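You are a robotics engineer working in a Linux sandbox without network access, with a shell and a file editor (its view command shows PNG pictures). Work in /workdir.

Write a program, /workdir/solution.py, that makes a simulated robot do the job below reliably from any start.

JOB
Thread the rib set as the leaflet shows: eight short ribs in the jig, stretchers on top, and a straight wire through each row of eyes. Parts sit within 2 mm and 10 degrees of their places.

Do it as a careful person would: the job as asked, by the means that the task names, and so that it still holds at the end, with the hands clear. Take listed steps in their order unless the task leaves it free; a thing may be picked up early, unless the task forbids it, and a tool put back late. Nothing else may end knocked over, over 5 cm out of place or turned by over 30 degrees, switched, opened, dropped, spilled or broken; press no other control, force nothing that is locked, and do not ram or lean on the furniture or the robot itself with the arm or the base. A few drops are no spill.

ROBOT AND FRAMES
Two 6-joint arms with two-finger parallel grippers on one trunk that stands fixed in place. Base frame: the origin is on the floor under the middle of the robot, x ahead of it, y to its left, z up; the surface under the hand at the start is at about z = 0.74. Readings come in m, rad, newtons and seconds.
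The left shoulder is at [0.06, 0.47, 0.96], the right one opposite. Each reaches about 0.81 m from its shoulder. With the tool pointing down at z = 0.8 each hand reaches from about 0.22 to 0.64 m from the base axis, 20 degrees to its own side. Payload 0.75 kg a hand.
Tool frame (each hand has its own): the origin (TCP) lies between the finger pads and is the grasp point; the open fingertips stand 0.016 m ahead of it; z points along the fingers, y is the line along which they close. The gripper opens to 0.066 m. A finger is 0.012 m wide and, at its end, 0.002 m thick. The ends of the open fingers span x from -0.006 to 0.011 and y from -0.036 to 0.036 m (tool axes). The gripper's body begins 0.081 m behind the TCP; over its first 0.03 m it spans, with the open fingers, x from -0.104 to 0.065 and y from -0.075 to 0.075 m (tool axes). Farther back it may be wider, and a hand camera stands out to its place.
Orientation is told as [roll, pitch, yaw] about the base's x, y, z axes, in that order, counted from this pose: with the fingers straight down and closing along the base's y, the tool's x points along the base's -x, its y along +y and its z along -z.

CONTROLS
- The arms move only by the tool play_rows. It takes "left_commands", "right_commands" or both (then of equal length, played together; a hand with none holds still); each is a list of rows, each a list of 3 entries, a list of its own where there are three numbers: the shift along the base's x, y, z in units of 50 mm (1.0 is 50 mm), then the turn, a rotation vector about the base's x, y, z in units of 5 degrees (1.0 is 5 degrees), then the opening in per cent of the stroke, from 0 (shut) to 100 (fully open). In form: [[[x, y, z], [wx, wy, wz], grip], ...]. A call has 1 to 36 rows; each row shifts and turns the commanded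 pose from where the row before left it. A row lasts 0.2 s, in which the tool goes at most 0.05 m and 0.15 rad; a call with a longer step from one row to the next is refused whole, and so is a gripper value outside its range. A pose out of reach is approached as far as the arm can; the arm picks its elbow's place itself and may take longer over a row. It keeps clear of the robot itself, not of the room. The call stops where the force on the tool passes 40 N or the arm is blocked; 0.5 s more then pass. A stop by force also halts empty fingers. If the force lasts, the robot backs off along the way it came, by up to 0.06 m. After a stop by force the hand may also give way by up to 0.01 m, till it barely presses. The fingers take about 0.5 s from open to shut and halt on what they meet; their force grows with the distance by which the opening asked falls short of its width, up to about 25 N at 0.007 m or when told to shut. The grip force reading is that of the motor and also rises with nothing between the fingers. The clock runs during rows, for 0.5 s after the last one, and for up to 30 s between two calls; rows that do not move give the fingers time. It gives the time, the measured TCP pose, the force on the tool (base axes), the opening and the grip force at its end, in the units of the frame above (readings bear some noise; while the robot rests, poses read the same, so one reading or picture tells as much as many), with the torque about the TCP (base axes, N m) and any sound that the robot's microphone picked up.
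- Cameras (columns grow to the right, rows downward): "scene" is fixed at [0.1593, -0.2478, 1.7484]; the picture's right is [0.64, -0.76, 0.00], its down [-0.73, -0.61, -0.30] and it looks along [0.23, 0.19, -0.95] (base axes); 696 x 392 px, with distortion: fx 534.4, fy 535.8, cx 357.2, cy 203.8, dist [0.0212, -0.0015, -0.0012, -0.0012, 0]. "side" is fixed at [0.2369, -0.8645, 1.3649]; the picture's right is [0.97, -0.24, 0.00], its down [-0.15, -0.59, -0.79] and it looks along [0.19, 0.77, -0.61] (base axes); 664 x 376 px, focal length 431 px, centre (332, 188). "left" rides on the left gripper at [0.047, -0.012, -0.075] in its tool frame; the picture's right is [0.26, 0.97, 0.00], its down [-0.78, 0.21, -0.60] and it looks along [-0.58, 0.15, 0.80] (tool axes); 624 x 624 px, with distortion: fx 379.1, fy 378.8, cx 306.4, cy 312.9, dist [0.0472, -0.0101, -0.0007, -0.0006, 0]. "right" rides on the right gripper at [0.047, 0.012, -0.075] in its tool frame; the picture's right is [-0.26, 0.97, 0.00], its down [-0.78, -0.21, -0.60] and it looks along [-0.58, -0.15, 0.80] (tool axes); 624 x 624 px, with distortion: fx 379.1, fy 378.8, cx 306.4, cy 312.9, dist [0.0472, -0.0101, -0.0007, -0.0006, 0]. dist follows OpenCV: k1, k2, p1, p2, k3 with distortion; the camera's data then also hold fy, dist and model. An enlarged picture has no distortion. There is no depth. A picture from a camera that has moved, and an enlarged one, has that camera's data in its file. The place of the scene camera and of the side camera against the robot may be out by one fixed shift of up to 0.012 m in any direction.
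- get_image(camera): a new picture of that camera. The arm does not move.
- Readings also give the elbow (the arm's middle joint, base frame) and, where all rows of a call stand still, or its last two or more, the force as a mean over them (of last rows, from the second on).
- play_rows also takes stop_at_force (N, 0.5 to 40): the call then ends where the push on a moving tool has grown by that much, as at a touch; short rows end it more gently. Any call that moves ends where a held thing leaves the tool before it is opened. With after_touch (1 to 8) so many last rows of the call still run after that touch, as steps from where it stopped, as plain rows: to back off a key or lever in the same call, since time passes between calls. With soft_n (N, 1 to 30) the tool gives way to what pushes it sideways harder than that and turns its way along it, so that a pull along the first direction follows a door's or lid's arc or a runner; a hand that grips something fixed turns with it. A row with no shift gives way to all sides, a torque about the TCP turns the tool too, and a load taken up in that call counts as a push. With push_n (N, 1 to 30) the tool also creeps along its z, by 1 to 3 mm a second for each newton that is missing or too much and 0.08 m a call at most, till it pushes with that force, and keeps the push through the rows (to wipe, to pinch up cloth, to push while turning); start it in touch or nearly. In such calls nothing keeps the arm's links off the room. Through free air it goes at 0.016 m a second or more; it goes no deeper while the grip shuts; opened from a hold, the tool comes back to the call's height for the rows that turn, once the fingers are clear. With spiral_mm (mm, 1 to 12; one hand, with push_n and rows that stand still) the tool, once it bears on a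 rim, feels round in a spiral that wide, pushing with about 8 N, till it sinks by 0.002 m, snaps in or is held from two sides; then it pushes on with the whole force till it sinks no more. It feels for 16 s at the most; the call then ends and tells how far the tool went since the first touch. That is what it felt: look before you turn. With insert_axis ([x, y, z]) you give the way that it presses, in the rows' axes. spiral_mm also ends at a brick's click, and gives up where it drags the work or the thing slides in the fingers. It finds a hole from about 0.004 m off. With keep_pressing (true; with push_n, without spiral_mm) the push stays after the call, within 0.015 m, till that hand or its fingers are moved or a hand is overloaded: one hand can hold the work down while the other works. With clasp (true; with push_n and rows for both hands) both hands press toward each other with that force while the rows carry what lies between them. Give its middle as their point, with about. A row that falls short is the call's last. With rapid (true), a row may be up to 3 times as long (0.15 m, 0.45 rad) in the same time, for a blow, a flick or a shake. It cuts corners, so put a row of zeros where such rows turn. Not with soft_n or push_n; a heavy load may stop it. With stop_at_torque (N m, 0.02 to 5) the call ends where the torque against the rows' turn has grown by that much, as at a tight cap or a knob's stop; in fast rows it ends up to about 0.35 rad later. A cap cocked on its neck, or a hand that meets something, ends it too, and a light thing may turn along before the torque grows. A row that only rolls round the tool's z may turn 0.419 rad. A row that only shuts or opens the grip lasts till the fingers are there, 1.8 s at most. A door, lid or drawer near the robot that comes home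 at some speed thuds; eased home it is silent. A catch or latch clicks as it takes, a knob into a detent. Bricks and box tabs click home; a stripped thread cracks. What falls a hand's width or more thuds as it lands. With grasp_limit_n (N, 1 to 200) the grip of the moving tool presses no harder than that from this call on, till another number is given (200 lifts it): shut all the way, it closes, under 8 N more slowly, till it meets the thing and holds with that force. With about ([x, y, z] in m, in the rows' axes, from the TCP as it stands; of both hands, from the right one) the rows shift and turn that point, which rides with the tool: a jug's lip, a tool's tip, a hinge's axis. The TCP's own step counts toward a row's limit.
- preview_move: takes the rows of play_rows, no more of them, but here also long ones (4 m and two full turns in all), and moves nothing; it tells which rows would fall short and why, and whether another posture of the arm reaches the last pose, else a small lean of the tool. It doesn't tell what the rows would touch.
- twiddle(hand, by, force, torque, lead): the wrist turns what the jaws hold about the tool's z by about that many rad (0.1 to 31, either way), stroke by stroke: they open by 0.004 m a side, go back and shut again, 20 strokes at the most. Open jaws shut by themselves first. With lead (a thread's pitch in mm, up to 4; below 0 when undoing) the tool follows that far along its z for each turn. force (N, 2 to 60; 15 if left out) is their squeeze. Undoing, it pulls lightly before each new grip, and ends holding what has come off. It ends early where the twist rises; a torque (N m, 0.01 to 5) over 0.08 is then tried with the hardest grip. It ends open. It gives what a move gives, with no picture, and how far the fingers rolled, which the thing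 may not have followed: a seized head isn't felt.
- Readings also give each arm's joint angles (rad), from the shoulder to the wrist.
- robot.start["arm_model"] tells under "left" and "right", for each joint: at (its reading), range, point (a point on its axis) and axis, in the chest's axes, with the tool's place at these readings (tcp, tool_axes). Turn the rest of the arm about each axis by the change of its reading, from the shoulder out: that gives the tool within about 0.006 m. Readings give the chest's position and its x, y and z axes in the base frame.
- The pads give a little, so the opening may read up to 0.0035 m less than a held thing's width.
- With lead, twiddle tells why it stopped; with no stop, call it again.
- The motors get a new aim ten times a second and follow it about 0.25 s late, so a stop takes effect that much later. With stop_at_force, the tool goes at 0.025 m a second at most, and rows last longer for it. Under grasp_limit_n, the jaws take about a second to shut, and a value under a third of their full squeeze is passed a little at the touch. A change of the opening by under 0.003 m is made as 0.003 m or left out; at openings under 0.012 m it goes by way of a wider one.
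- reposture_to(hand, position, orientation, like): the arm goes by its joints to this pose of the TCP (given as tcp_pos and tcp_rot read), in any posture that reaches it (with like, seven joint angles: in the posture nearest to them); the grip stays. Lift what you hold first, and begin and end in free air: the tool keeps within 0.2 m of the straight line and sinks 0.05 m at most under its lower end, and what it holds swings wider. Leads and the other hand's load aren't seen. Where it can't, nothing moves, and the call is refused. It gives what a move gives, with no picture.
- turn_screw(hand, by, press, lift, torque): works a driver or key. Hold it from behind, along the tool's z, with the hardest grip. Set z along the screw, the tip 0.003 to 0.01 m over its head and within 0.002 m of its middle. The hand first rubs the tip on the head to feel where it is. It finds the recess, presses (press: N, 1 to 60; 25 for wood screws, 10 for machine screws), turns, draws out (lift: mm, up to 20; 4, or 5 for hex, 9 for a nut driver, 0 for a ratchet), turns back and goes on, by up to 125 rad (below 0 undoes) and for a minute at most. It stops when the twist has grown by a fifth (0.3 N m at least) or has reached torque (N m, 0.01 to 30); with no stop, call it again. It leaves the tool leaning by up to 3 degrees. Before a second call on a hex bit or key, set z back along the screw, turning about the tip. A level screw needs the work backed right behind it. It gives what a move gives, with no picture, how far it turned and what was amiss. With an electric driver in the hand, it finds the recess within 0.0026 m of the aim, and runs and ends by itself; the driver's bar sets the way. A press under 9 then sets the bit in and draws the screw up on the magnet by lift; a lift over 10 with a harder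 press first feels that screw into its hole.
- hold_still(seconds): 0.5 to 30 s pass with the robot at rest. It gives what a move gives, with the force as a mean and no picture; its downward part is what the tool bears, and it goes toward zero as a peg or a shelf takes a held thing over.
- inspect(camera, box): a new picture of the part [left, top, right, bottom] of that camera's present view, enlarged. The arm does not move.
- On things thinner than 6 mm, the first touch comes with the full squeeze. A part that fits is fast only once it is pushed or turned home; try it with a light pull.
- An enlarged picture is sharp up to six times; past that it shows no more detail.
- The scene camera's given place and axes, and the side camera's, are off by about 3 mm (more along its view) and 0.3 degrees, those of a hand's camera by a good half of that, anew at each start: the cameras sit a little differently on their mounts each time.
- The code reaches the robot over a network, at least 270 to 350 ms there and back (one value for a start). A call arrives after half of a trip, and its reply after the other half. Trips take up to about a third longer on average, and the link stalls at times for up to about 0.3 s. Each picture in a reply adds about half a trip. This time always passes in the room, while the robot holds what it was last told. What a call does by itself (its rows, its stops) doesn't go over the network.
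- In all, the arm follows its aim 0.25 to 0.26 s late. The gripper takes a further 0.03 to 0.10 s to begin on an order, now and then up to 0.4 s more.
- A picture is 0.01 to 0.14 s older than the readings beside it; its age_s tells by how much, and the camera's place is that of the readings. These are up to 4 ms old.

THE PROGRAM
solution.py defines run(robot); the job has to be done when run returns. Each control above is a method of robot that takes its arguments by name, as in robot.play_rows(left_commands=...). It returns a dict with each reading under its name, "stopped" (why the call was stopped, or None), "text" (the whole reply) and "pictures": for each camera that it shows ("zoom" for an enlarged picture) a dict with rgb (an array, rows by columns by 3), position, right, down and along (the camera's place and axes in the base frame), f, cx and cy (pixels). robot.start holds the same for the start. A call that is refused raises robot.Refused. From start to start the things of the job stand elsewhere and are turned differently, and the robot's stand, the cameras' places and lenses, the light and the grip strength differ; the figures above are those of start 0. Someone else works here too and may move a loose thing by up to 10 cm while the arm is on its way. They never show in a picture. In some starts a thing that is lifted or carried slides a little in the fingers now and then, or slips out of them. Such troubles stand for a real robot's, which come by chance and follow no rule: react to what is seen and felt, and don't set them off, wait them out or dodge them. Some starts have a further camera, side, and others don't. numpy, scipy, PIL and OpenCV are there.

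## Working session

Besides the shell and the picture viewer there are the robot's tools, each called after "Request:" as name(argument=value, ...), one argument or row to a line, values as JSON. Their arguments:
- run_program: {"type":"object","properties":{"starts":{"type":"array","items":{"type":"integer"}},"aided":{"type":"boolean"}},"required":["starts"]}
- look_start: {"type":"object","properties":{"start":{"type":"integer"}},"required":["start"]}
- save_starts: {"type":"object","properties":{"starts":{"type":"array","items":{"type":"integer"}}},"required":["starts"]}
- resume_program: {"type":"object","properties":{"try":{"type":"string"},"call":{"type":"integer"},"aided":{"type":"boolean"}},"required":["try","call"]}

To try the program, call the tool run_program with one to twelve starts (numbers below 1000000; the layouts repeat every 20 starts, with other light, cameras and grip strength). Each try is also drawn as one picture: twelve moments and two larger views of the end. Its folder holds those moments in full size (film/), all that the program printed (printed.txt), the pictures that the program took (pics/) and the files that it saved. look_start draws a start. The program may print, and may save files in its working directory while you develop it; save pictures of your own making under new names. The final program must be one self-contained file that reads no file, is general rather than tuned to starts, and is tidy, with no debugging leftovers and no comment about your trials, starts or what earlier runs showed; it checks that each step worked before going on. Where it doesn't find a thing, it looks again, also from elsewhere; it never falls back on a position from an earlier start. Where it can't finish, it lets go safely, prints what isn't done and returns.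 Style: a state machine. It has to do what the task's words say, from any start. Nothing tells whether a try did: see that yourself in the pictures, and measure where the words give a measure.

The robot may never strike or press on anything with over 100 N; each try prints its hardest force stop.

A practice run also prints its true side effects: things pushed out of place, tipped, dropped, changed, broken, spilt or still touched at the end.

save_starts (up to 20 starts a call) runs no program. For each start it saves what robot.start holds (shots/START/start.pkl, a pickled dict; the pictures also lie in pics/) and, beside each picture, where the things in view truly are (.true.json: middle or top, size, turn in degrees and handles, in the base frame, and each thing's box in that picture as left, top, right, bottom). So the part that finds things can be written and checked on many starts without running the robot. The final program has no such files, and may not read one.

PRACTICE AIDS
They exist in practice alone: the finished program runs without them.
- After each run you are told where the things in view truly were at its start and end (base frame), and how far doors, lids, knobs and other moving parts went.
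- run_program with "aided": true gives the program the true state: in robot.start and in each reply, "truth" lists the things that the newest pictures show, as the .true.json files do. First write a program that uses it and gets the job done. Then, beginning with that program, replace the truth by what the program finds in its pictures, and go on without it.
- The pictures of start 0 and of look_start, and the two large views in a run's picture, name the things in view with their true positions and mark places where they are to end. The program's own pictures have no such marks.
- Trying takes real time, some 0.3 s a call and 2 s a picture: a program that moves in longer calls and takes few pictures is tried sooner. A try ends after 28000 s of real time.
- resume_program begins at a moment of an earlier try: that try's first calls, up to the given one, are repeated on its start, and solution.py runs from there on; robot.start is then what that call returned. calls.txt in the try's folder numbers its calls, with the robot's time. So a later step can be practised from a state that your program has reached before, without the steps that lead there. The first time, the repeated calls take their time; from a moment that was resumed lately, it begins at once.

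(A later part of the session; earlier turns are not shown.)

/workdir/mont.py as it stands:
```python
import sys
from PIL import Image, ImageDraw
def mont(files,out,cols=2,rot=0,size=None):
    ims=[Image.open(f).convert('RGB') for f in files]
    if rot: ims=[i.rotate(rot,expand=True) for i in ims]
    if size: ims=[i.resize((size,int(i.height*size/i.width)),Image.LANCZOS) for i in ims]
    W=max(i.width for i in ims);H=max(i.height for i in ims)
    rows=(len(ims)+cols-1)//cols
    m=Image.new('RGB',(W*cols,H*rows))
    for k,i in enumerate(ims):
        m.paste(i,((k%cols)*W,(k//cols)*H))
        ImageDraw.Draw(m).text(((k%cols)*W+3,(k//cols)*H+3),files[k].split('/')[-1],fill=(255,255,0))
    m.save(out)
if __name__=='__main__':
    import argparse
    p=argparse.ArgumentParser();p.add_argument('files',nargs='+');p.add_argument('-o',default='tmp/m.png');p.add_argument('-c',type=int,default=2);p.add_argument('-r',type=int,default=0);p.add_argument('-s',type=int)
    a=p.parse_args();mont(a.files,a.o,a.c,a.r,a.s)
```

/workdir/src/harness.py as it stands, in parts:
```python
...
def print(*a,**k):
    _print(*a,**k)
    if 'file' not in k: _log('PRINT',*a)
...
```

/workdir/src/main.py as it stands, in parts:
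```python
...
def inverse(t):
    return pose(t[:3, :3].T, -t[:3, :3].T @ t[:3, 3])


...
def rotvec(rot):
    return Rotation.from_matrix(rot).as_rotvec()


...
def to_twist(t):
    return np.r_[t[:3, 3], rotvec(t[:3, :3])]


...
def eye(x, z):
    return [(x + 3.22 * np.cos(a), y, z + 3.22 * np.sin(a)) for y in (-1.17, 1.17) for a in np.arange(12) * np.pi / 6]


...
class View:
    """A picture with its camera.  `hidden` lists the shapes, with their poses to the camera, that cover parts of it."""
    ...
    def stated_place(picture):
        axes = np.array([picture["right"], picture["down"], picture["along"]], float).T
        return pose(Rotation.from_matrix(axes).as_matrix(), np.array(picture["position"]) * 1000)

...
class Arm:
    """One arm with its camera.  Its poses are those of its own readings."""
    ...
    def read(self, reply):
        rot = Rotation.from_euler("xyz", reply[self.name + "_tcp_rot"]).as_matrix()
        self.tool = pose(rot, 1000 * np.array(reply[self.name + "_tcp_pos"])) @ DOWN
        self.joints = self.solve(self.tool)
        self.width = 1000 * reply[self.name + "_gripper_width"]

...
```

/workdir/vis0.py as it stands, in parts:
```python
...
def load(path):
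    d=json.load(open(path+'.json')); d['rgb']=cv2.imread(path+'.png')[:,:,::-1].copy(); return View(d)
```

```bash
cd /workdir; grep -E "THREAD|DEPTH|move r|sight jig|fit 98|ff (1|2|3|8|9)[0-9]?\.[0-9] F.*xx" runs/009_start2/log.txt | sed -n '/THREAD/,$p' | cut -c1-150; ls runs/009_start2/z*; python3 mont.py $(ls runs/009_start2/z*.jpg | head -16) -c 4 -s 480 -o tmp/m.png;  python3 mont.py $(ls runs/009_start2/z*.jpg | tail -16) -c 4 -s 480 -o tmp/m2.png
```

```text
  30  438.4 THREAD row 1 roll 0
  32  443.3   fit 98 n 638 share 0.91 weak 0.85 [-0.85 5.81 -2.88 |10.6 4.2 5.7] sd [0.03 0.05 0.14 |0.9 1.0 0.3]
  32  443.3   sight jig ok
  34  448.4   fit 98 n 334 share 0.78 weak 0.46 [-0.10 -0.57 0.13 |-4.2 4.6 0.6] sd [0.08 0.07 0.43 |2.1 2.2 0.7]
  34  448.4   sight jig ok
  35  452.6   move r at [ 395. -182.  795.] miss [2.07 1.07 -1.45 |-6.6 6.9 0.8] q [0.61 0.49 1.86 0.38 0.67 1.93]
  37  454.4   move r at [ 393. -183.  792.] miss [0.35 -0.99 0.77 |4.2 0.3 -1.7] q [0.61 0.49 1.86 0.37 0.67 1.93]
  39  457.1   move r at [ 394. -183.  784.] miss [1.02 -0.10 0.04 |1.7 2.1 6.0] q [0.62 0.52 1.84 0.34 0.67 1.97]
  39  457.1   DEPTH 9 rigid wire [   0.6     9.93   -2.03   -0.09 -117.98    2.7 ]
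  42  460.1   move r at [ 394. -176.  784.] miss [0.27 -0.50 -0.10 |0.5 -1.1 0.5] q [0.63 0.53 1.83 0.33 0.67 1.99]
  42  460.1   DEPTH 16 rigid wire [  -0.43   16.11   -2.85   -0.48 -111.77    2.67]
  44  463.0   move r at [ 394. -163.  784.] miss [-0.28 -0.23 0.05 |1.0 2.6 0.9] q [0.66 0.55 1.79 0.32 0.69 2.03]
  44  463.0   DEPTH 30 rigid wire [ -0.2   29.65  -3.42  -0.27 -98.22   2.39]
  46  465.7   move r at [ 394. -151.  784.] miss [0.43 -0.38 0.60 |-1.4 2.1 -1.6] q [0.68 0.57 1.75 0.3  0.7  2.07]
  46  465.7   DEPTH 41 rigid wire [ -0.55  41.45  -4.43  -0.39 -86.38   2.03]
  48  468.5   move r at [ 394. -140.  784.] miss [0.35 -0.63 0.14 |0.0 -0.2 4.8] q [0.7  0.58 1.71 0.28 0.72 2.11]
  48  468.5   DEPTH 52 rigid wire [ -0.01  52.17  -4.92  -0.6  -75.62   2.45]
  51  471.8   move r at [ 394. -129.  784.] miss [0.51 -0.46 0.85 |-0.9 4.3 4.2] q [0.72 0.6  1.67 0.27 0.74 2.14]
  51  471.8   DEPTH 63 rigid wire [  0.05  63.57  -5.58  -0.49 -64.22   1.8 ]
  53  474.6   move r at [ 394. -118.  784.] miss [0.67 -0.12 0.31 |1.4 -1.2 2.9] q [0.74 0.63 1.63 0.25 0.77 2.17]
  53  474.6   DEPTH 74 rigid wire [  0.23  74.4   -6.37  -0.1  -53.31   2.33]
  55  477.3   move r at [ 394. -107.  784.] miss [-0.18 -0.13 0.47 |1.9 2.3 5.3] q [0.76 0.65 1.59 0.25 0.78 2.2 ]
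  55  477.3   DEPTH 85 rigid wire [  0.42  84.65  -6.85  -0.18 -43.04   1.99]
  57  480.0   move r at [394. -96. 785.] miss [0.42 -0.30 0.13 |1.8 -1.3 1.2] q [0.78 0.67 1.54 0.23 0.81 2.23]
  57  480.0   DEPTH 96 rigid wire [ -0.2   96.02  -7.45  -0.29 -31.59   2.46]
  60  483.3   move r at [394. -85. 785.] miss [-0.17 -0.33 0.03 |0.7 3.2 1.7] q [0.79 0.69 1.5  0.22 0.82 2.25]
  60  483.3   DEPTH 107 rigid wire [ -0.18 106.51  -7.48  -0.36 -21.11   2.44]
  62  486.0   move r at [394. -75. 785.] miss [0.02 -0.29 -0.33 |-1.8 -1.7 4.4] q [0.81 0.71 1.45 0.2  0.85 2.29]
  62  486.0   DEPTH 117 rigid wire [  0.4  116.46  -8.25  -0.21 -11.05   2.84]
  64  486.0   fit 98 n 632 share 0.64 weak 0.12 [-0.44 0.98 0.30 |0.4 0.4 2.1] sd [0.04 0.11 0.22 |1.4 1.4 0.4]
  64  486.0   sight jig ok
  66  490.3   move r at [393. -74. 799.] miss [0.16 -0.69 1.07 |3.0 2.1 4.8] q [0.81 0.69 1.45 0.2  0.88 2.3 ]
  69  499.7   move r at [ 399. -176.  775.] miss [0.47 0.50 1.14 |2.2 -2.9 -0.1] q [0.56 0.54 1.92 0.73 0.55 0.  ]
  70  502.3   move r at [ 400. -146.  775.] miss [-0.28 0.27 1.93 |3.0 2.5 0.4] q [0.62 0.57 1.83 0.68 0.56 0.11]
  72  505.3   move r at [ 400. -126.  778.] miss [-0.47 -0.21 -0.52 |-0.5 1.1 4.2] q [0.65 0.6  1.78 0.65 0.57 0.18]
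  74  508.2   move r at [ 400. -104.  778.] miss [-0.12 -0.15 -0.18 |0.1 -1.7 6.3] q [0.7  0.63 1.72 0.61 0.58 0.26]
  76  511.2   move r at [401. -83. 779.] miss [-0.31 -0.39 -0.57 |-0.4 0.3 3.1] q [0.73 0.66 1.65 0.58 0.6  0.33]
  78  513.5   move r at [401. -92. 781.] miss [-0.42 1.58 0.01 |1.5 1.5 -2.4] q [0.71 0.64 1.67 0.59 0.6  0.3 ]
  79  513.5   fit 98 n 634 share 0.73 weak 0.11 [0.24 2.58 0.51 |3.0 -1.1 2.1] sd [0.04 0.10 0.17 |1.2 1.0 0.4]
  79  513.5   sight jig ok
  86  534.9   move r at [ 540. -291.  772.] miss [0.74 0.21 0.90 |0.7 2.9 0.0] q [0.21 0.82 1.33 0.44 1.06 1.26]
  88  536.8   move r at [ 541. -292.  775.] miss [2.01 1.28 -2.27 |-5.6 -1.9 -6.6] q [0.21 0.81 1.34 0.44 1.05 1.26]
  89  538.3   move r at [ 541. -293.  773.] miss [0.35 0.85 -0.90 |-4.0 -2.0 -2.9] q [0.21 0.81 1.34 0.44 1.05 1.26]
  91  541.9   move r at [ 541. -292.  787.] miss [0.39 0.62 -0.05 |-2.5 1.9 3.8] q [0.21 0.79 1.33 0.43 1.07 1.28]
  91  541.9 THREAD row 0 roll 35
  93  546.8   fit 98 n 527 share 0.90 weak 0.82 [0.45 -3.54 0.47 |-3.1 -2.4 -2.5] sd [0.03 0.08 0.12 |1.0 1.0 0.5]
  93  546.8   sight jig ok
  95  552.1   fit 98 n 309 share 0.74 weak 0.60 [-0.53 -2.56 -0.56 |-5.9 1.4 -0.2] sd [0.10 0.12 0.41 |2.4 2.1 1.1]
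  95  552.1   sight jig ok
  96  556.2   move r at [ 635. -193.  781.] miss [-0.20 -3.63 1.13 |8.7 0.3 8.1] q [0.43 0.87 1.31 0.25 0.29 1.72]
  98  558.4   move r at [ 637. -194.  784.] miss [-0.47 -0.38 -0.03 |-2.6 -1.3 3.9] q [0.43 0.87 1.31 0.23 0.28 1.73]
 100  561.2   move r at [ 637. -194.  778.] miss [-0.04 1.22 -2.15 |0.9 2.2 0.1] q [0.43 0.88 1.3  0.17 0.29 1.78]
 100  561.2   DEPTH 9 rigid wire [   0.5     8.2     0.33   -0.17 -119.72    4.85]
 103  564.3   move r at [ 638. -186.  777.] miss [-0.36 1.64 -1.33 |-2.3 3.3 1.9] q [0.44 0.89 1.28 0.13 0.3  1.83]
 103  564.3   DEPTH 16 rigid wire [   1.79   15.21   -0.11    0.69 -112.7     4.39]
 105  567.1   move r at [ 638. -172.  777.] miss [-0.14 0.82 -1.14 |-0.1 -1.4 1.7] q [0.47 0.91 1.23 0.04 0.33 1.94]
 105  567.1   DEPTH 30 rigid wire [  1.94  29.32  -1.9    0.12 -98.54   3.81]
 107  569.9   move r at [ 638. -159.  776.] miss [0.73 0.72 0.02 |-1.4 2.2 2.2] q [ 0.49  0.94  1.19 -0.    0.35  1.99]
 107  569.9   DEPTH 41 rigid wire [  2.46  41.58  -2.64   0.49 -86.27   3.09]
 109  572.7   move r at [ 638. -150.  776.] miss [-0.57 0.91 -0.60 |0.1 -1.8 3.2] q [ 0.51  0.95  1.15 -0.05  0.38  2.05]
 109  572.7   DEPTH 52 rigid wire [  3.23  51.03  -3.28   0.57 -76.77   3.35]
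 112  576.1   move r at [ 638. -138.  776.] miss [0.36 0.19 -0.68 |-1.4 -0.8 7.7] q [ 0.53  0.97  1.11 -0.08  0.4   2.1 ]
 112  576.1   DEPTH 63 rigid wire [  3.22  62.92  -3.4   -0.21 -64.87   3.26]
 114  578.9   move r at [ 638. -126.  776.] miss [0.44 0.47 -0.70 |-3.7 2.1 7.7] q [ 0.55  1.    1.06 -0.11  0.42  2.14]
 114  578.9   DEPTH 74 rigid wire [  3.61  74.06  -3.3   -0.01 -53.71   3.47]
 116  581.7   move r at [ 638. -116.  776.] miss [-0.25 0.69 -1.38 |4.6 1.5 7.7] q [ 0.57  1.02  1.   -0.12  0.47  2.16]
 116  581.7   DEPTH 85 rigid wire [  3.58  84.06  -3.68  -0.16 -43.66   3.89]
 118  584.4   move r at [ 638. -104.  776.] miss [-0.00 0.44 -0.73 |2.8 1.4 3.4] q [ 0.58  1.05  0.94 -0.14  0.5   2.19]
 118  584.4   DEPTH 96 rigid wire [  3.67  95.46  -5.01  -0.05 -32.22   3.3 ]
 121  587.7   move r at [638. -92. 776.] miss [0.50 0.76 -0.73 |1.4 1.4 7.6] q [ 0.6   1.08  0.88 -0.16  0.54  2.22]
 121  587.7   DEPTH 107 rigid wire [  4.71 106.91  -4.85   0.18 -20.73   3.62]
 123  590.5   move r at [638. -82. 776.] miss [0.70 0.43 -0.88 |0.8 4.0 5.6] q [ 0.62  1.11  0.82 -0.17  0.57  2.23]
 123  590.5   DEPTH 117 rigid wire [  4.21 117.12  -5.15  -0.25 -10.5    3.6 ]
 125  590.5   fit 98 n 526 share 0.58 weak 0.13 [1.30 0.85 -0.75 |7.7 -3.7 2.0] sd [0.05 0.11 0.17 |1.4 1.1 0.6]
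 125  590.5   sight jig ok
 127  595.7   move r at [636. -83. 786.] miss [-2.12 -4.23 2.45 |11.5 -3.6 -0.1] q [ 0.62  1.09  0.82 -0.15  0.61  2.22]
 130  605.5   move r at [ 644. -180.  769.] miss [1.83 1.20 0.89 |-0.8 -1.0 4.9] q [ 0.4   0.95  1.18  0.49  0.4  -0.06]
 131  608.0   move r at [ 645. -153.  772.] miss [0.80 -0.38 -1.21 |1.9 3.8 7.0] q [0.45 0.99 1.09 0.39 0.44 0.08]
 133  611.0   move r at [ 645. -130.  771.] miss [1.54 -0.85 0.11 |6.6 3.8 3.8] q [0.49 1.03 1.01 0.3  0.47 0.19]
 135  613.9   move r at [ 646. -107.  772.] miss [0.78 -0.22 0.17 |1.9 0.9 4.5] q [0.52 1.08 0.91 0.25 0.51 0.27]
 137  616.8   move r at [646. -87. 773.] miss [0.27 -0.97 -0.40 |-0.6 0.4 4.7] q [0.55 1.13 0.8  0.21 0.56 0.33]
 139  619.2   move r at [646. -97. 772.] miss [1.62 -0.48 1.47 |-1.3 4.4 2.5] q [0.53 1.1  0.85 0.23 0.54 0.29]
 140  619.2   fit 98 n 525 share 0.67 weak 0.13 [0.39 1.66 1.67 |-3.0 -1.6 -0.8] sd [0.05 0.10 0.16 |1.2 1.0 0.6]
 140  619.2   sight jig ok
runs/009_start2/z0038.jpg
runs/009_start2/z0040.jpg
runs/009_start2/z0043.jpg
runs/009_start2/z0045.jpg
runs/009_start2/z0047.jpg
runs/009_start2/z0049.jpg
runs/009_start2/z0052.jpg
runs/009_start2/z0054.jpg
runs/009_start2/z0056.jpg
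runs/009_start2/z0058.jpg
runs/009_start2/z0061.jpg
runs/009_start2/z0063.jpg
runs/009_start2/z0071.jpg
runs/009_start2/z0073.jpg
runs/009_start2/z0075.jpg
runs/009_start2/z0077.jpg
runs/009_start2/z0099.jpg
runs/009_start2/z0101.jpg
runs/009_start2/z0104.jpg
runs/009_start2/z0106.jpg
runs/009_start2/z0108.jpg
runs/009_start2/z0110.jpg
runs/009_start2/z0113.jpg
runs/009_start2/z0115.jpg
runs/009_start2/z0117.jpg
runs/009_start2/z0119.jpg
runs/009_start2/z0122.jpg
runs/009_start2/z0124.jpg
runs/009_start2/z0132.jpg
runs/009_start2/z0134.jpg
runs/009_start2/z0136.jpg
runs/009_start2/z0138.jpg
```

View /workdir/tmp/m.png

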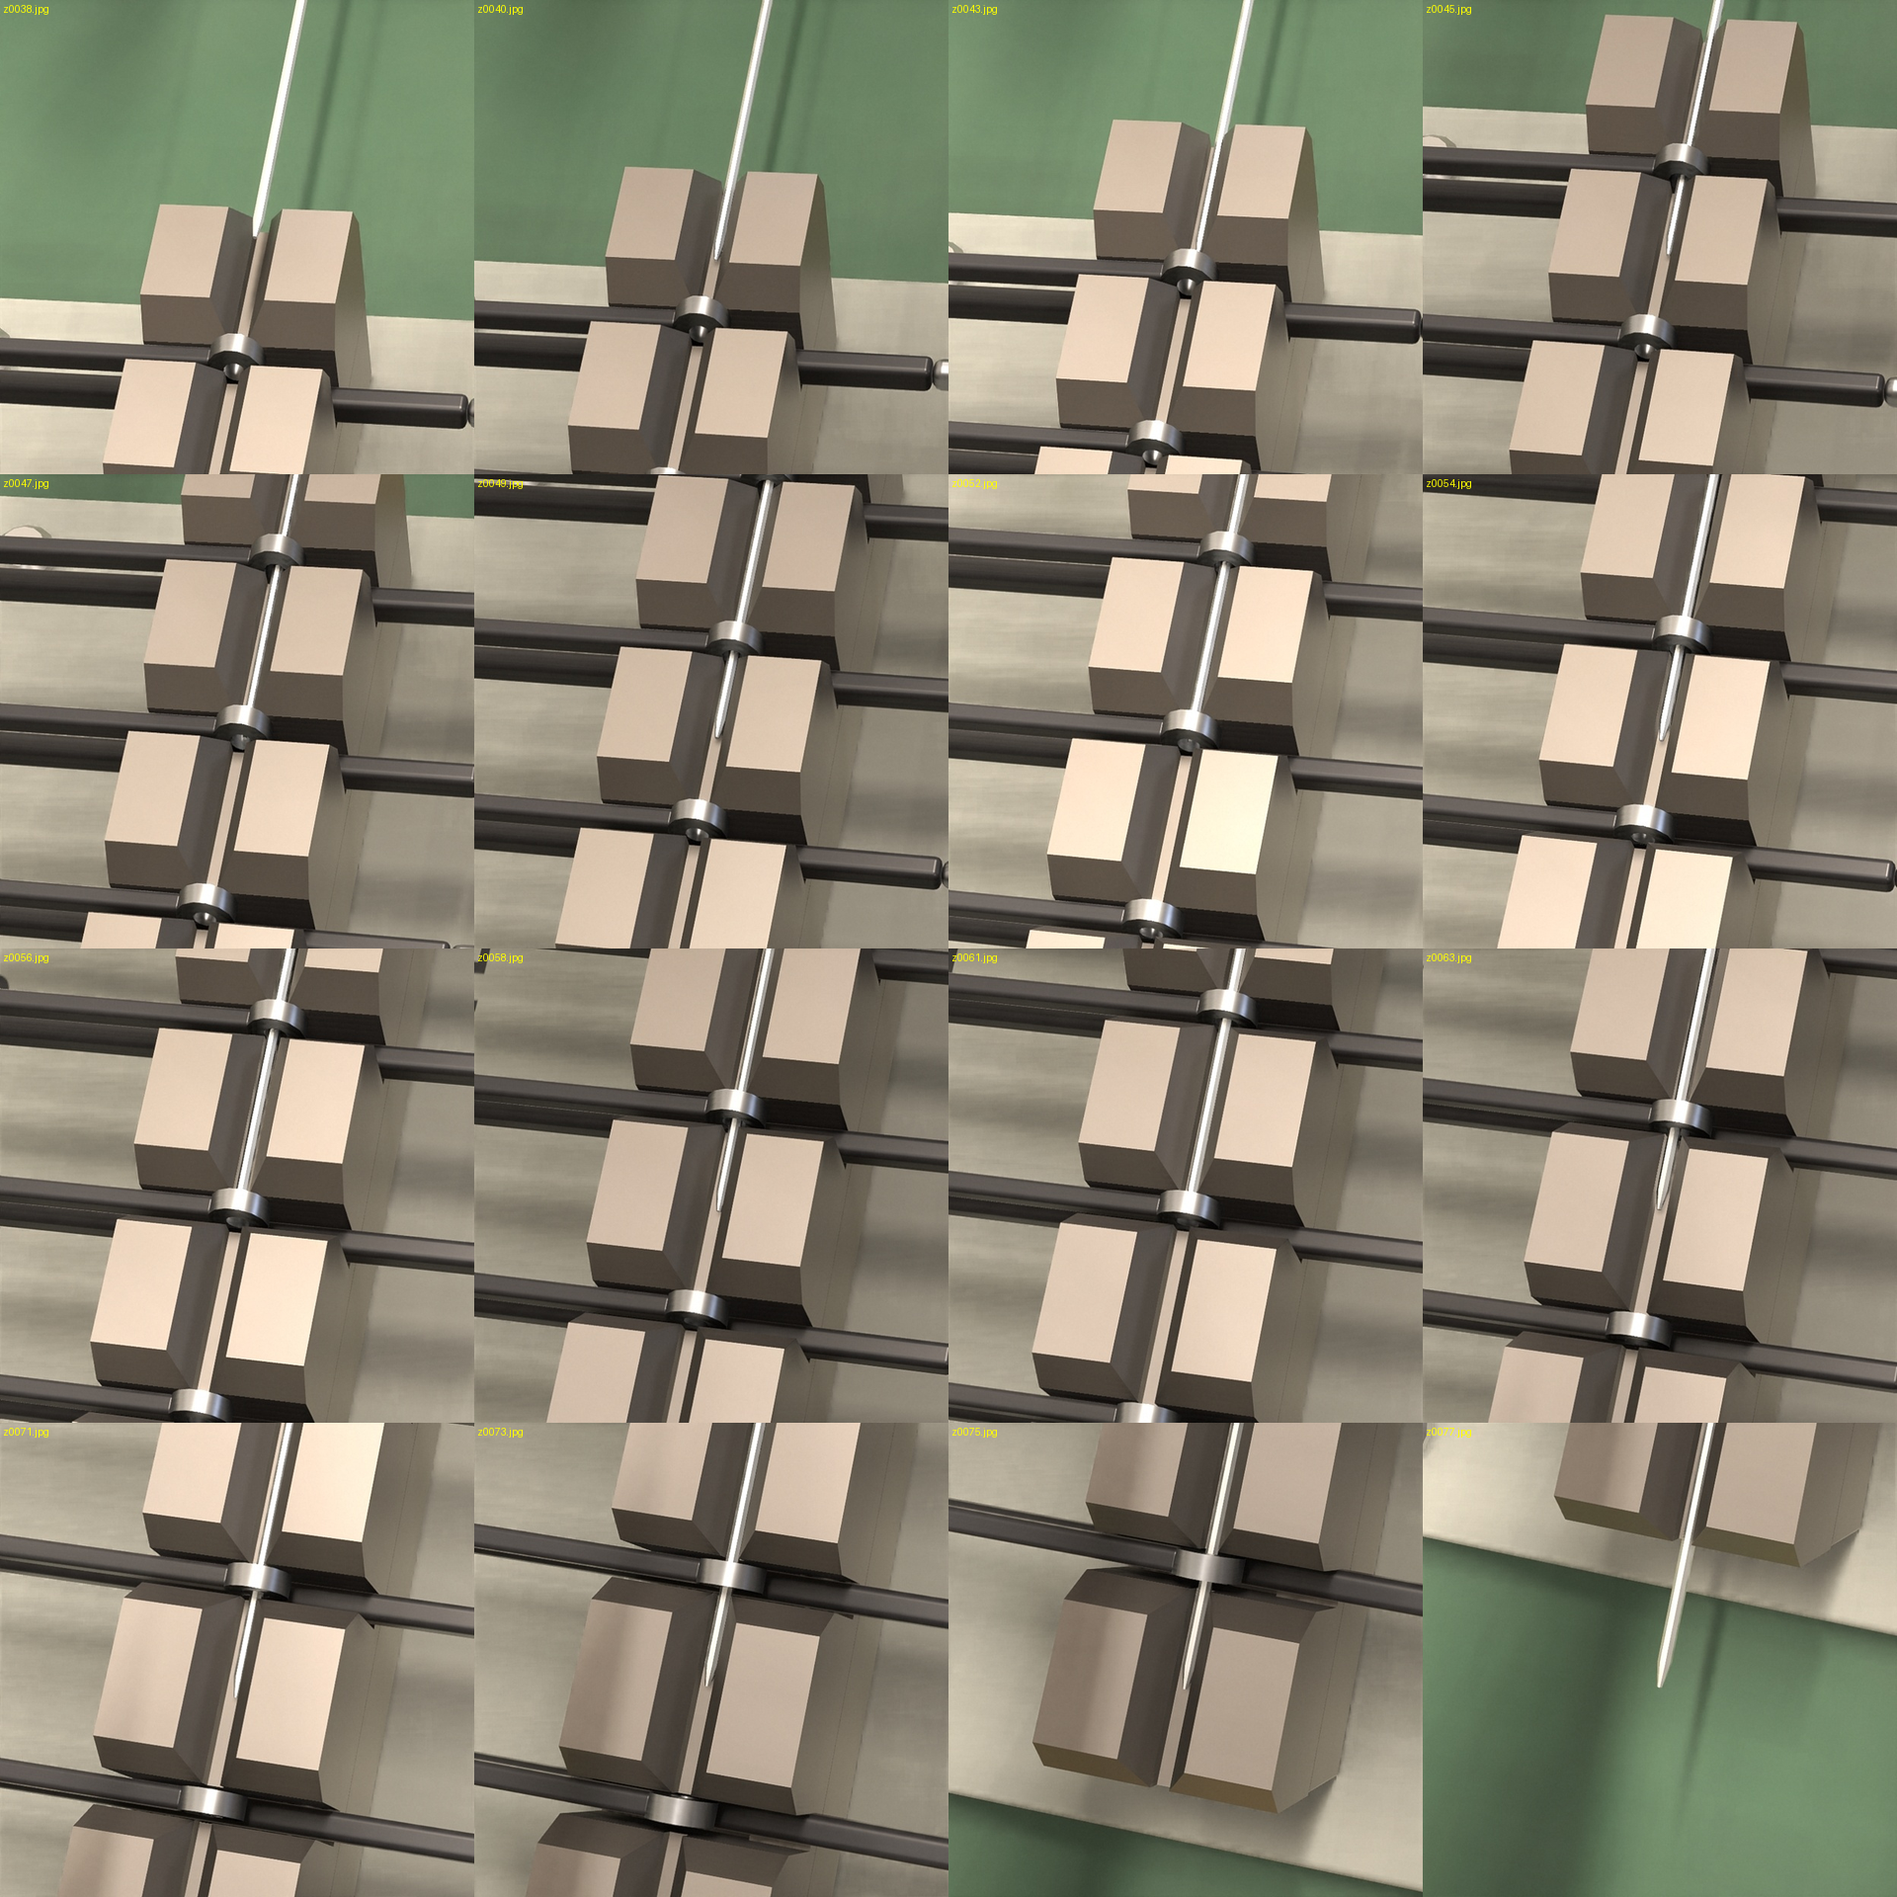

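View /workdir/tmp/m2.png

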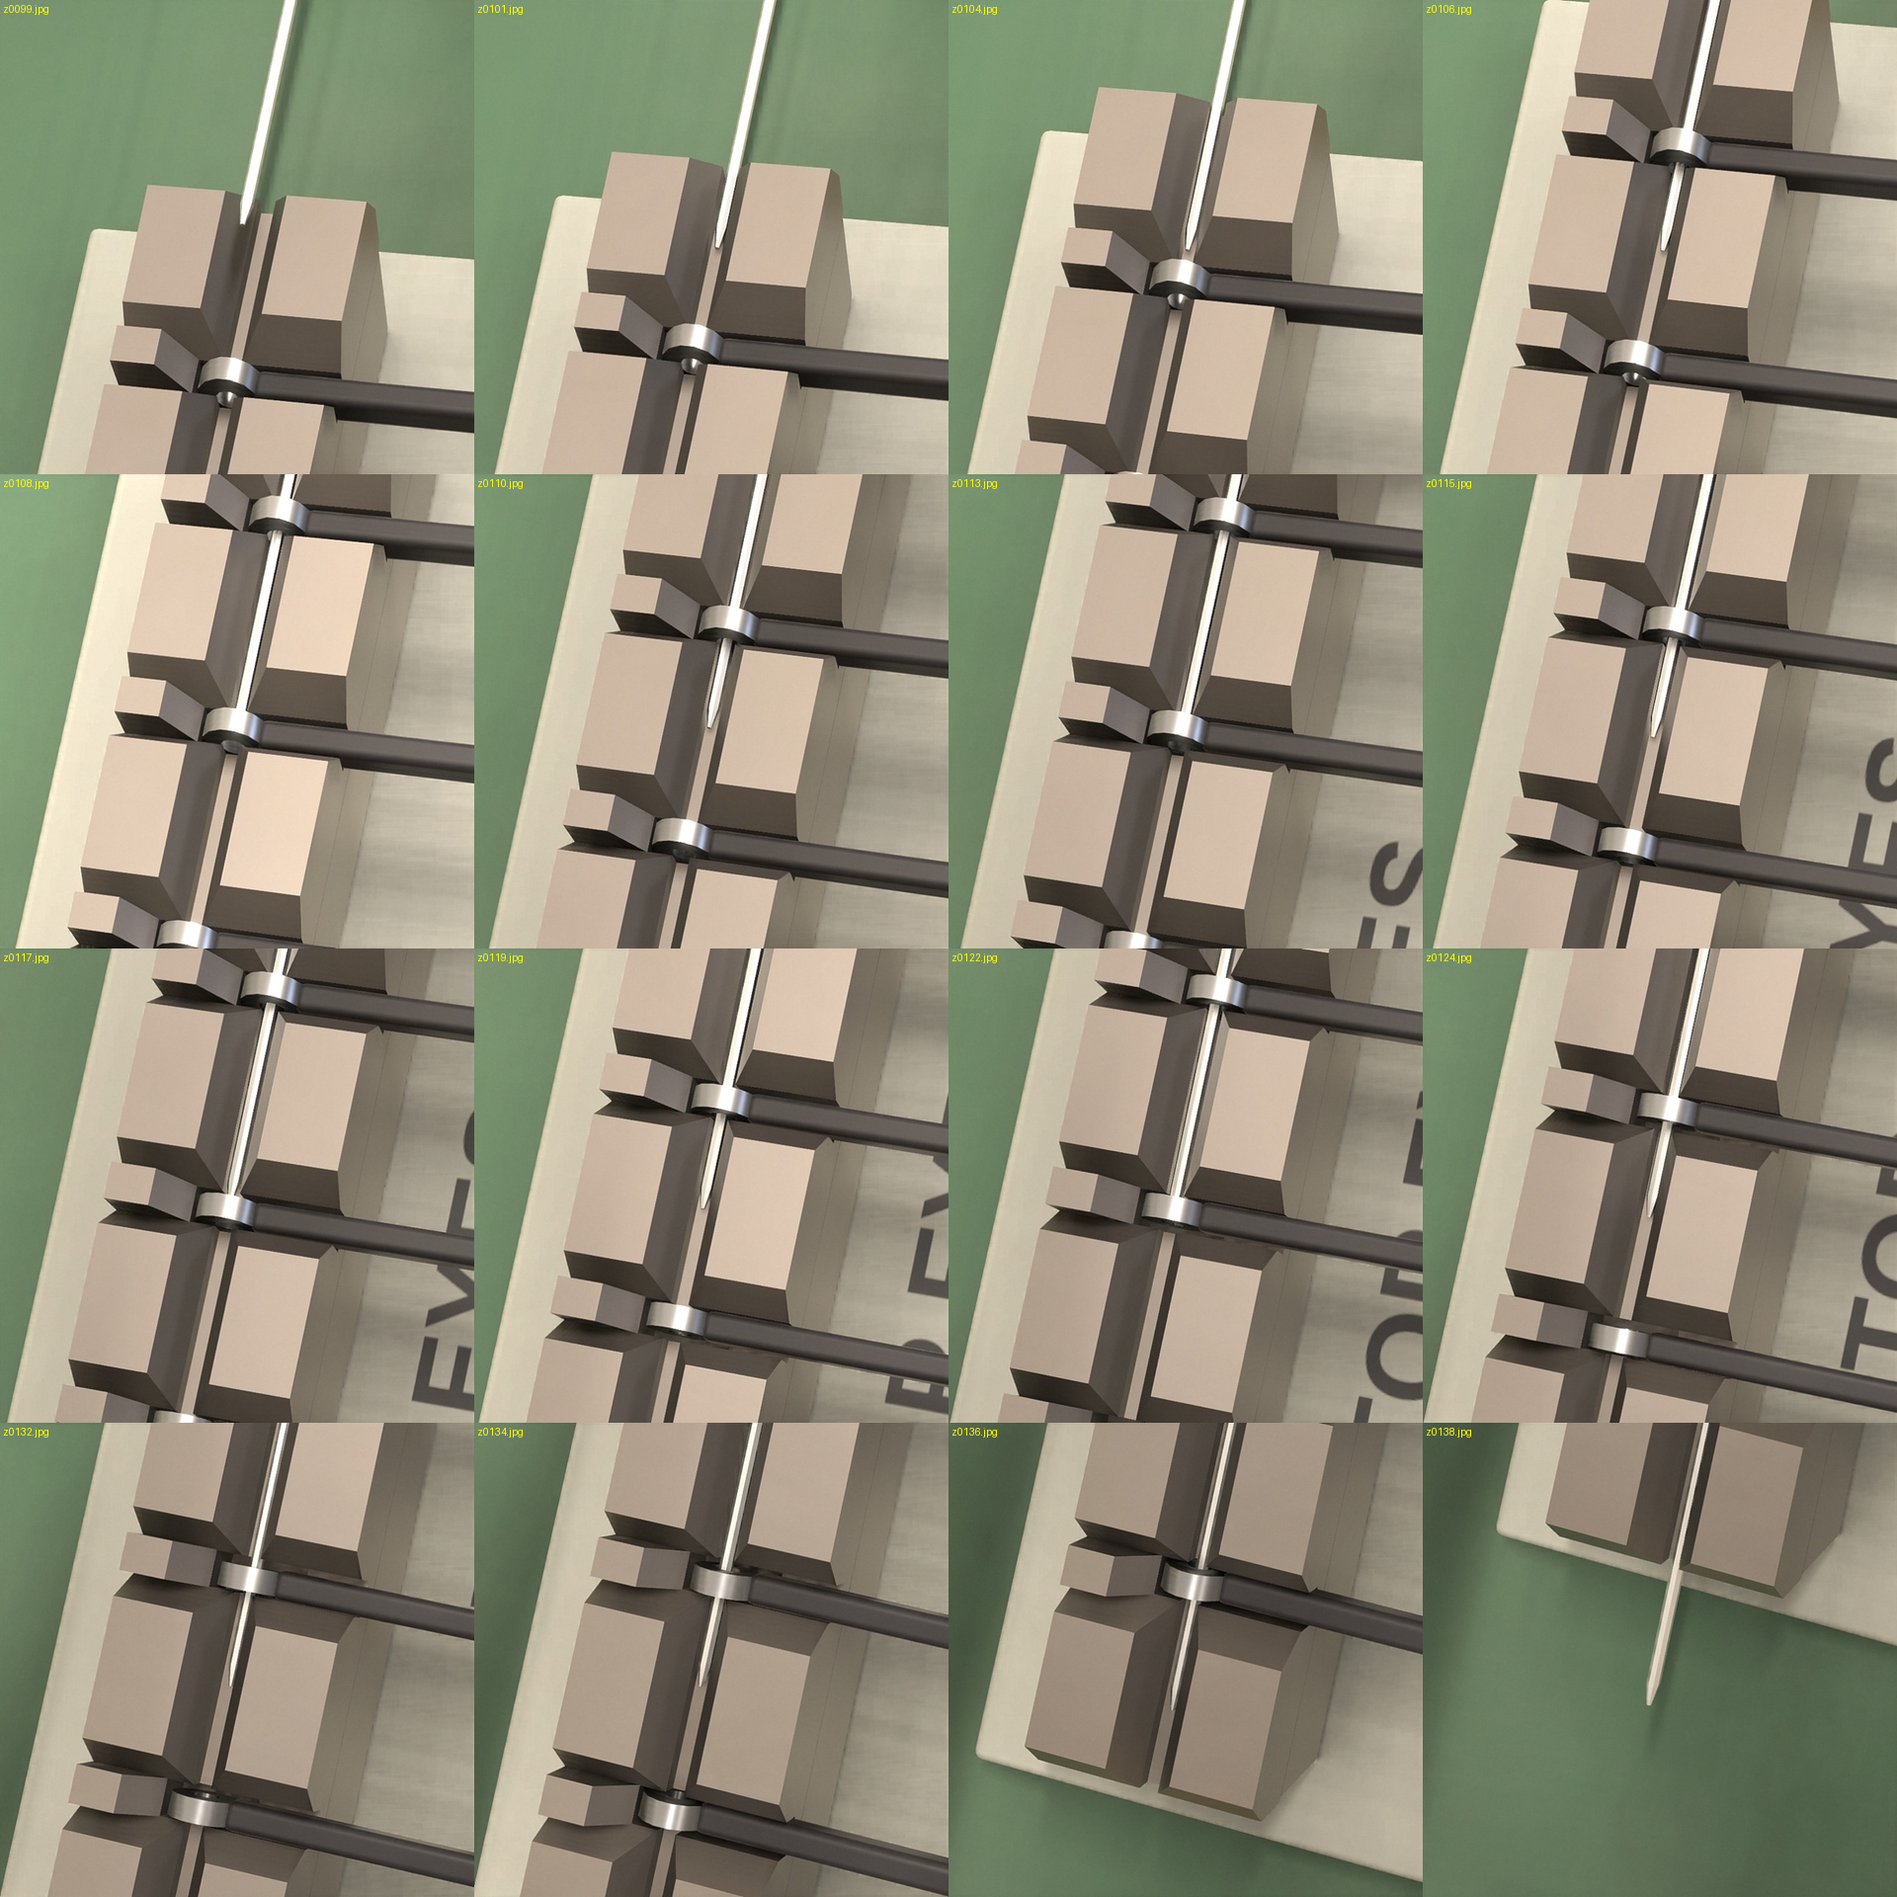

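```bash
cd /workdir; python3 - <<'E'
import pickle,numpy as np,json,glob
np.set_printoptions(precision=2,suppress=True,linewidth=190)
s,c=pickle.load(open('runs/009_start2/calls.pkl','rb'))
for n,(fn,k,r) in enumerate(c,1):
    if 30<=n<=82:
        if fn=='play_rows': print(n,'L' if 'left_commands' in k else 'r',np.array(r['left_tcp_pos'])*1e3,np.array(r['left_tcp_rot'])*1e3)
        elif fn=='get_image' and k['camera']=='left': print(n,'pic',np.array(r['pictures']['left']['position'])*1e3,r['pictures']['left'].get('age_s'))
        elif n==38: print(k,r)
E
python3 mont.py runs/009_start2/o0032_l.jpg runs/009_start2/o0064_l.jpg runs/009_start2/o0140_l.jpg -c 3 -o tmp/m.png
```

```text
30 r [287.7 470.8 958.3] [-3.  4.  2.]
31 L [358.6  85.5 845.2] [-459.  784. 1217.]
32 pic [343.1 109.6 931. ] 0.116
33 r [359.   84.9 845.4] [-461.  784. 1217.]
35 r [359.2  84.5 845.5] [-462.  783. 1214.]
37 r [359.2  84.1 845.6] [-462.  783. 1214.]
{'camera': 'left', 'box': [244, 30, 348, 134]} {'stopped': None, 'text': '6.07 times; it has an f, cx and cy of its own', '6.07 times; it has an f, cx and cy of its own': '', 'pictures': {'zoom': {'position': array([0.34, 0.11, 0.93]), 'right': array([-0.98, -0.15, -0.12]), 'down': array([-0.12,  0.96, -0.23]), 'along': array([ 0.16, -0.21, -0.96]), 'f': 2300.5, 'cx': 373.8, 'cy': 1687.6, 'age_s': 0.123}}}
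39 r [359.3  83.9 845.6] [-462.  783. 1214.]
42 r [359.3  83.7 845.6] [-462.  783. 1213.]
44 r [359.3  83.6 845.6] [-462.  783. 1213.]
46 r [359.3  83.5 845.6] [-462.  783. 1213.]
48 r [359.3  83.4 845.5] [-462.  783. 1213.]
51 r [359.3  83.2 845.4] [-462.  783. 1213.]
53 r [359.2  83.2 845.4] [-462.  783. 1213.]
55 r [359.2  83.1 845.3] [-462.  783. 1213.]
57 r [359.2  83.  845.2] [-462.  783. 1213.]
60 r [359.1  83.  845.2] [-462.  783. 1213.]
62 r [359.1  82.9 845.1] [-462.  783. 1213.]
64 pic [343.5 107.2 930.9] 0.098
65 r [359.1  82.9 845. ] [-462.  783. 1213.]
66 r [359.   82.9 845. ] [-461.  784. 1213.]
67 pic [343.5 107.2 930.9] 0.118
68 r [359.   82.8 844.9] [-461.  784. 1215.]
69 r [358.9  82.8 844.8] [-461.  784. 1215.]
70 r [358.9  82.8 844.8] [-461.  784. 1215.]
72 r [358.9  82.8 844.7] [-461.  784. 1215.]
74 r [358.7  82.6 844.6] [-461.  784. 1215.]
76 r [358.7  82.6 844.6] [-461.  784. 1215.]
78 r [358.7  82.6 844.6] [-461.  784. 1215.]
79 pic [343.5 107.  930.3] 0.126
80 L [290.1 469.3 958.6] [-5.  5. -3.]
81 r [289.4 469.6 958.3] [-4.  5. -3.]
```

View /workdir/tmp/m.png

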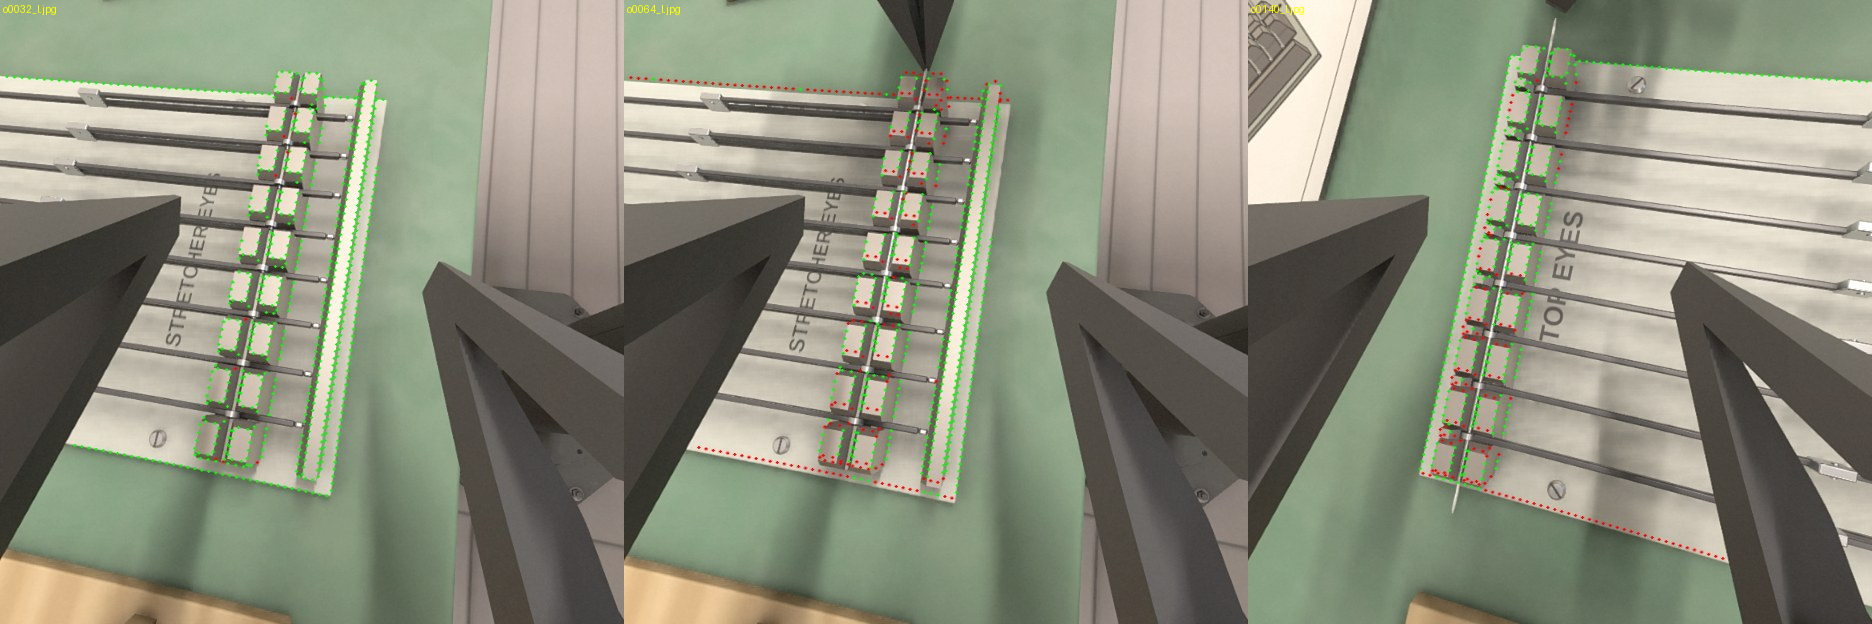

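```bash
cd /workdir; python3 - <<'E'
from dv import *
import pickle
np.set_printoptions(precision=5,suppress=True,linewidth=190)
s,c=pickle.load(open('runs/009_start2/calls.pkl','rb'))
class R: start=s
arms={n:Arm(R,n) for n in('left','right')}
for n,(fn,k,r) in enumerate(c,1):
    if fn=='play_rows':
        for a in arms.values(): a.read(r)
    elif fn=='get_image' and k['camera'] in arms:
        p=r['pictures'][k['camera']]; a=arms[k['camera']]
        if n<8: print(p)
        m=inverse(a.tool)@View.stated_place(p); print(n,a.name[0],np.round(to_twist(inverse(a.mount)@m)*[1,1,1,1e3,1e3,1e3],2))
E
grep -E "rows r 1 " runs/009_start2/log.txt
```

```text
{'position': array([ 0.2409, -0.4571,  1.0343]), 'right': array([0.2533, 0.9674, 0.0015]), 'down': array([ 0.7726, -0.2031,  0.6015]), 'along': array([ 0.5822, -0.1512, -0.7989]), 'f': 379.1, 'cx': 306.4, 'cy': 312.9, 'fy': 378.8, 'dist': array([ 0.0472, -0.0101, -0.0007, -0.0006,  0.    ]), 'model': 'radial', 'age_s': 0.098}
1 r [ 0.68 -0.79  0.87  0.9  -1.37  0.52]
{'position': array([ 0.2835, -0.1385,  1.1011]), 'right': array([ 0.2595,  0.9657, -0.001 ]), 'down': array([ 0.7758, -0.2078,  0.5958]), 'along': array([ 0.5751, -0.1555, -0.8032]), 'f': 379.1, 'cx': 306.4, 'cy': 312.9, 'fy': 378.8, 'dist': array([ 0.0472, -0.0101, -0.0007, -0.0006,  0.    ]), 'model': 'radial', 'age_s': 0.117}
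5 r [ 0.79 -0.92  0.93 -0.64 -1.84  0.79]
9 l [-0.51  0.22 -1.79  1.21 -0.4   0.7 ]
13 r [ 0.85 -1.23  1.09  0.32 -1.59  0.96]
16 l [-0.52  1.1  -0.93 -1.32  0.24  2.01]
18 l [-0.75  1.07 -0.89  0.37 -0.07  1.57]
21 r [ 0.19 -1.59  1.06  0.11 -1.34 -0.11]
23 r [ 0.16 -1.1   1.26  0.04 -1.03  1.32]
27 r [ 0.2  -0.83  1.19 -0.08  0.14  1.44]
32 l [ 0.99 -0.4  -1.07 -0.21  0.27  0.84]
34 r [ 0.21 -1.1   1.44  1.84 -1.09  1.61]
36 r [-0.02 -1.27  1.25 -0.94  0.36  0.56]
41 r [-0.23 -1.5   1.3  -1.5  -0.03  0.24]
50 r [ 0.03 -1.58  1.24  0.89 -1.02  0.93]
59 r [-0.24 -1.25  0.81  0.05 -0.43  0.22]
64 l [ 0.9  -0.23 -1.13  0.81  1.14  0.79]
67 l [ 0.9  -0.32 -1.21  0.09  0.1   0.42]
79 l [ 0.57 -0.19 -1.   -0.23  1.22  2.48]
82 r [ 0.34 -0.84 -0.12 -0.74 -1.86  3.65]
84 r [ 0.06 -1.06  1.2   0.62 -1.11  1.19]
87 r [ 0.53 -1.95  1.26 -0.51  3.77  1.85]
93 l [ 0.62 -0.07 -1.12  1.    1.4   0.9 ]
95 r [-1.27 -0.83  0.62  1.64  1.64  3.39]
97 r [-1.   -0.48  1.06 -0.49  0.19  1.2 ]
102 r [-1.43 -0.69  1.11 -0.64  0.53  0.91]
111 r [-1.12 -0.94  1.03 -1.41  0.14 -0.39]
120 r [-1.04 -1.04  1.01 -0.15  1.8   0.84]
125 l [ 1.06 -0.34 -1.19 -0.23  0.12  1.79]
128 l [ 0.91 -0.17 -1.28 -0.32  0.52  1.78]
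140 l [ 0.82  0.08 -1.16  0.3   0.48  2.37]
  24  428.2   rows r 1 w 14.1 ff 0.0 F [-3.0, -0.4, 1.6] 
  29  436.5   rows r 1 w 0.0 ff 12.3 F [0.5, 0.5, -0.1] 
  65  488.6   rows r 1 w 14.4 ff 0.0 F [-2.6, -3.6, 1.3] 
  85  531.9   rows r 1 w 14.1 ff 0.0 F [3.9, 0.6, -1.9] 
  90  540.0   rows r 1 w 0.0 ff 25.5 F [-2.0, 0.5, 1.3] 
 126  593.9   rows r 1 w 14.1 ff 0.0 F [1.0, 0.3, -0.7] 
```

```bash
cd /workdir; cat > tmp/a.py <<'E'
from dv import *
import pickle
np.set_printoptions(precision=2,suppress=True,linewidth=190)
for run in ('009_start2','005_start2','005_start0'):
  s,c=pickle.load(open(f'runs/{run}/calls.pkl','rb'))
  class R: start=s
  arms={n:Arm(R,n) for n in('left','right')}; D={'left':[],'right':[]}
  for n,(fn,k,r) in enumerate(c,1):
    if fn=='play_rows':
        for a in arms.values(): a.read(r)
    elif fn=='get_image' and k['camera'] in arms:
        a=arms[k['camera']]; D[a.name].append((a.tool,View.stated_place(r['pictures'][a.name])))
  for h,L in D.items():
    if len(L)<5: continue
    m=arms[h].mount
    P=np.array([p[:3,3]-(t@m)[:3,3] for t,p in L]); W=np.array([rotvec(p[:3,:3]@(t@m)[:3,:3].T) for t,p in L])*1e3; Rs=np.array([t[:3,:3] for t,p in L])
    A=np.concatenate([Rs,np.tile(np.eye(3),(len(L),1,1))],2).reshape(-1,6)
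    for nm,Y in(('pos',P),('rot',W)):
        x=np.linalg.lstsq(A,Y.ravel(),rcond=None)[0]
        print(run,h,len(L),nm,'tool/world',x,'res',(Y.ravel()-A@x).std().round(2),'tool only',(Y.ravel()-A[:,:3]@np.linalg.lstsq(A[:,:3],Y.ravel(),rcond=None)[0]).std().round(2),'world only',(Y-Y.mean(0)).std().round(2))
E
PYTHONPATH=. python3 tmp/a.py
```

```text
Traceback (most recent call last):
  File "/workdir/tmp/a.py", line 1, in <module>
    from dv import *
  File "/workdir/dv.py", line 2, in <module>
    import main
  File "/workdir/src/main.py", line 10, in <module>
    import cv2
ModuleNotFoundError: No module named 'cv2'
```

```bash
cd /workdir; echo $PYTHONPATH; cat dv.py; python3 - < tmp/a.py
```

```text
import sys;sys.path.insert(0,'/workdir/src')
import main
from main import *
import pickle,json,time,glob,os
np.set_printoptions(precision=2,suppress=True,linewidth=190)
def loadpic(path):
    d=json.load(open(path+'.json')); d['rgb']=cv2.imread(path+'.png')[:,:,::-1].copy(); return d
def overlay(view,fits,k=1):
    im=cv2.resize(view.rgb,None,fx=k,fy=k,interpolation=cv2.INTER_CUBIC);im=np.clip(255*(im/255.)**.7,0,255).astype(np.uint8)
    for f in fits:
        if not f.count: continue
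        n=0
        for part,frame in f.found:
            w=f.weights[n:n+len(part)];n+=len(part)
            if part.view is not view: continue
            for (u,v),ww in zip(view.project(apply(frame@f.pose,part.points)),w): cv2.circle(im,(int((u+.5)*k*16-8),int((v+.5)*k*16-8)),18,(0,255,0) if ww>.3 else (255,0,0),-1,cv2.LINE_AA,4)
    return im
def save(name,ims,cols=2):
    h=max(i.shape[0] for i in ims);w=max(i.shape[1] for i in ims);rows=-(-len(ims)//cols)
    m=np.zeros((rows*h,cols*w,3),np.uint8)
    for k,i in enumerate(ims): m[k//cols*h:k//cols*h+i.shape[0],k%cols*w:k%cols*w+i.shape[1]]=i
    cv2.imwrite(name,m[:,:,::-1])
FITS=[]
_init=Fit.__init__
def init(self,*a,**k): _init(self,*a,**k);FITS.append(self)
Fit.__init__=init
009_start2 left 11 pos tool/world [ 0.16  0.11 -0.98 -0.63 -0.74  0.33] res 0.13 tool only 0.41 world only 0.21
009_start2 left 11 rot tool/world [-1.28  0.21  1.49 -0.51  0.5   0.38] res 0.59 tool only 0.64 world only 0.68
009_start2 right 19 pos tool/world [ 0.01 -0.   -0.49  0.03  0.88 -1.93] res 0.25 tool only 0.49 world only 0.27
009_start2 right 19 rot tool/world [ 0.19  0.71 -0.49 -0.6  -0.54 -1.85] res 1.03 tool only 1.1 world only 1.05
005_start2 left 41 pos tool/world [ 0.04  0.05 -0.69 -0.72 -0.56  0.55] res 0.22 tool only 0.35 world only 0.24
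005_start2 left 41 rot tool/world [-0.26 -0.01  0.16 -0.32  0.22 -0.91] res 0.76 tool only 0.8 world only 0.77
005_start0 left 15 pos tool/world [-0.15 -0.04 -0.23 -0.68  0.56  0.86] res 0.35 tool only 0.51 world only 0.36
005_start0 left 15 rot tool/world [-0.44  0.16 -0.85  0.58  2.34 -1.38] res 0.94 tool only 1.29 world only 0.97
005_start0 right 6 pos tool/world [-0.85 -0.14 -1.88  0.42  0.26 -3.04] res 0.26 tool only 0.3 world only 0.27
005_start0 right 6 rot tool/world [-1.53  0.46 -3.18  0.84  1.84 -4.17] res 0.56 tool only 0.89 world only 0.59
```

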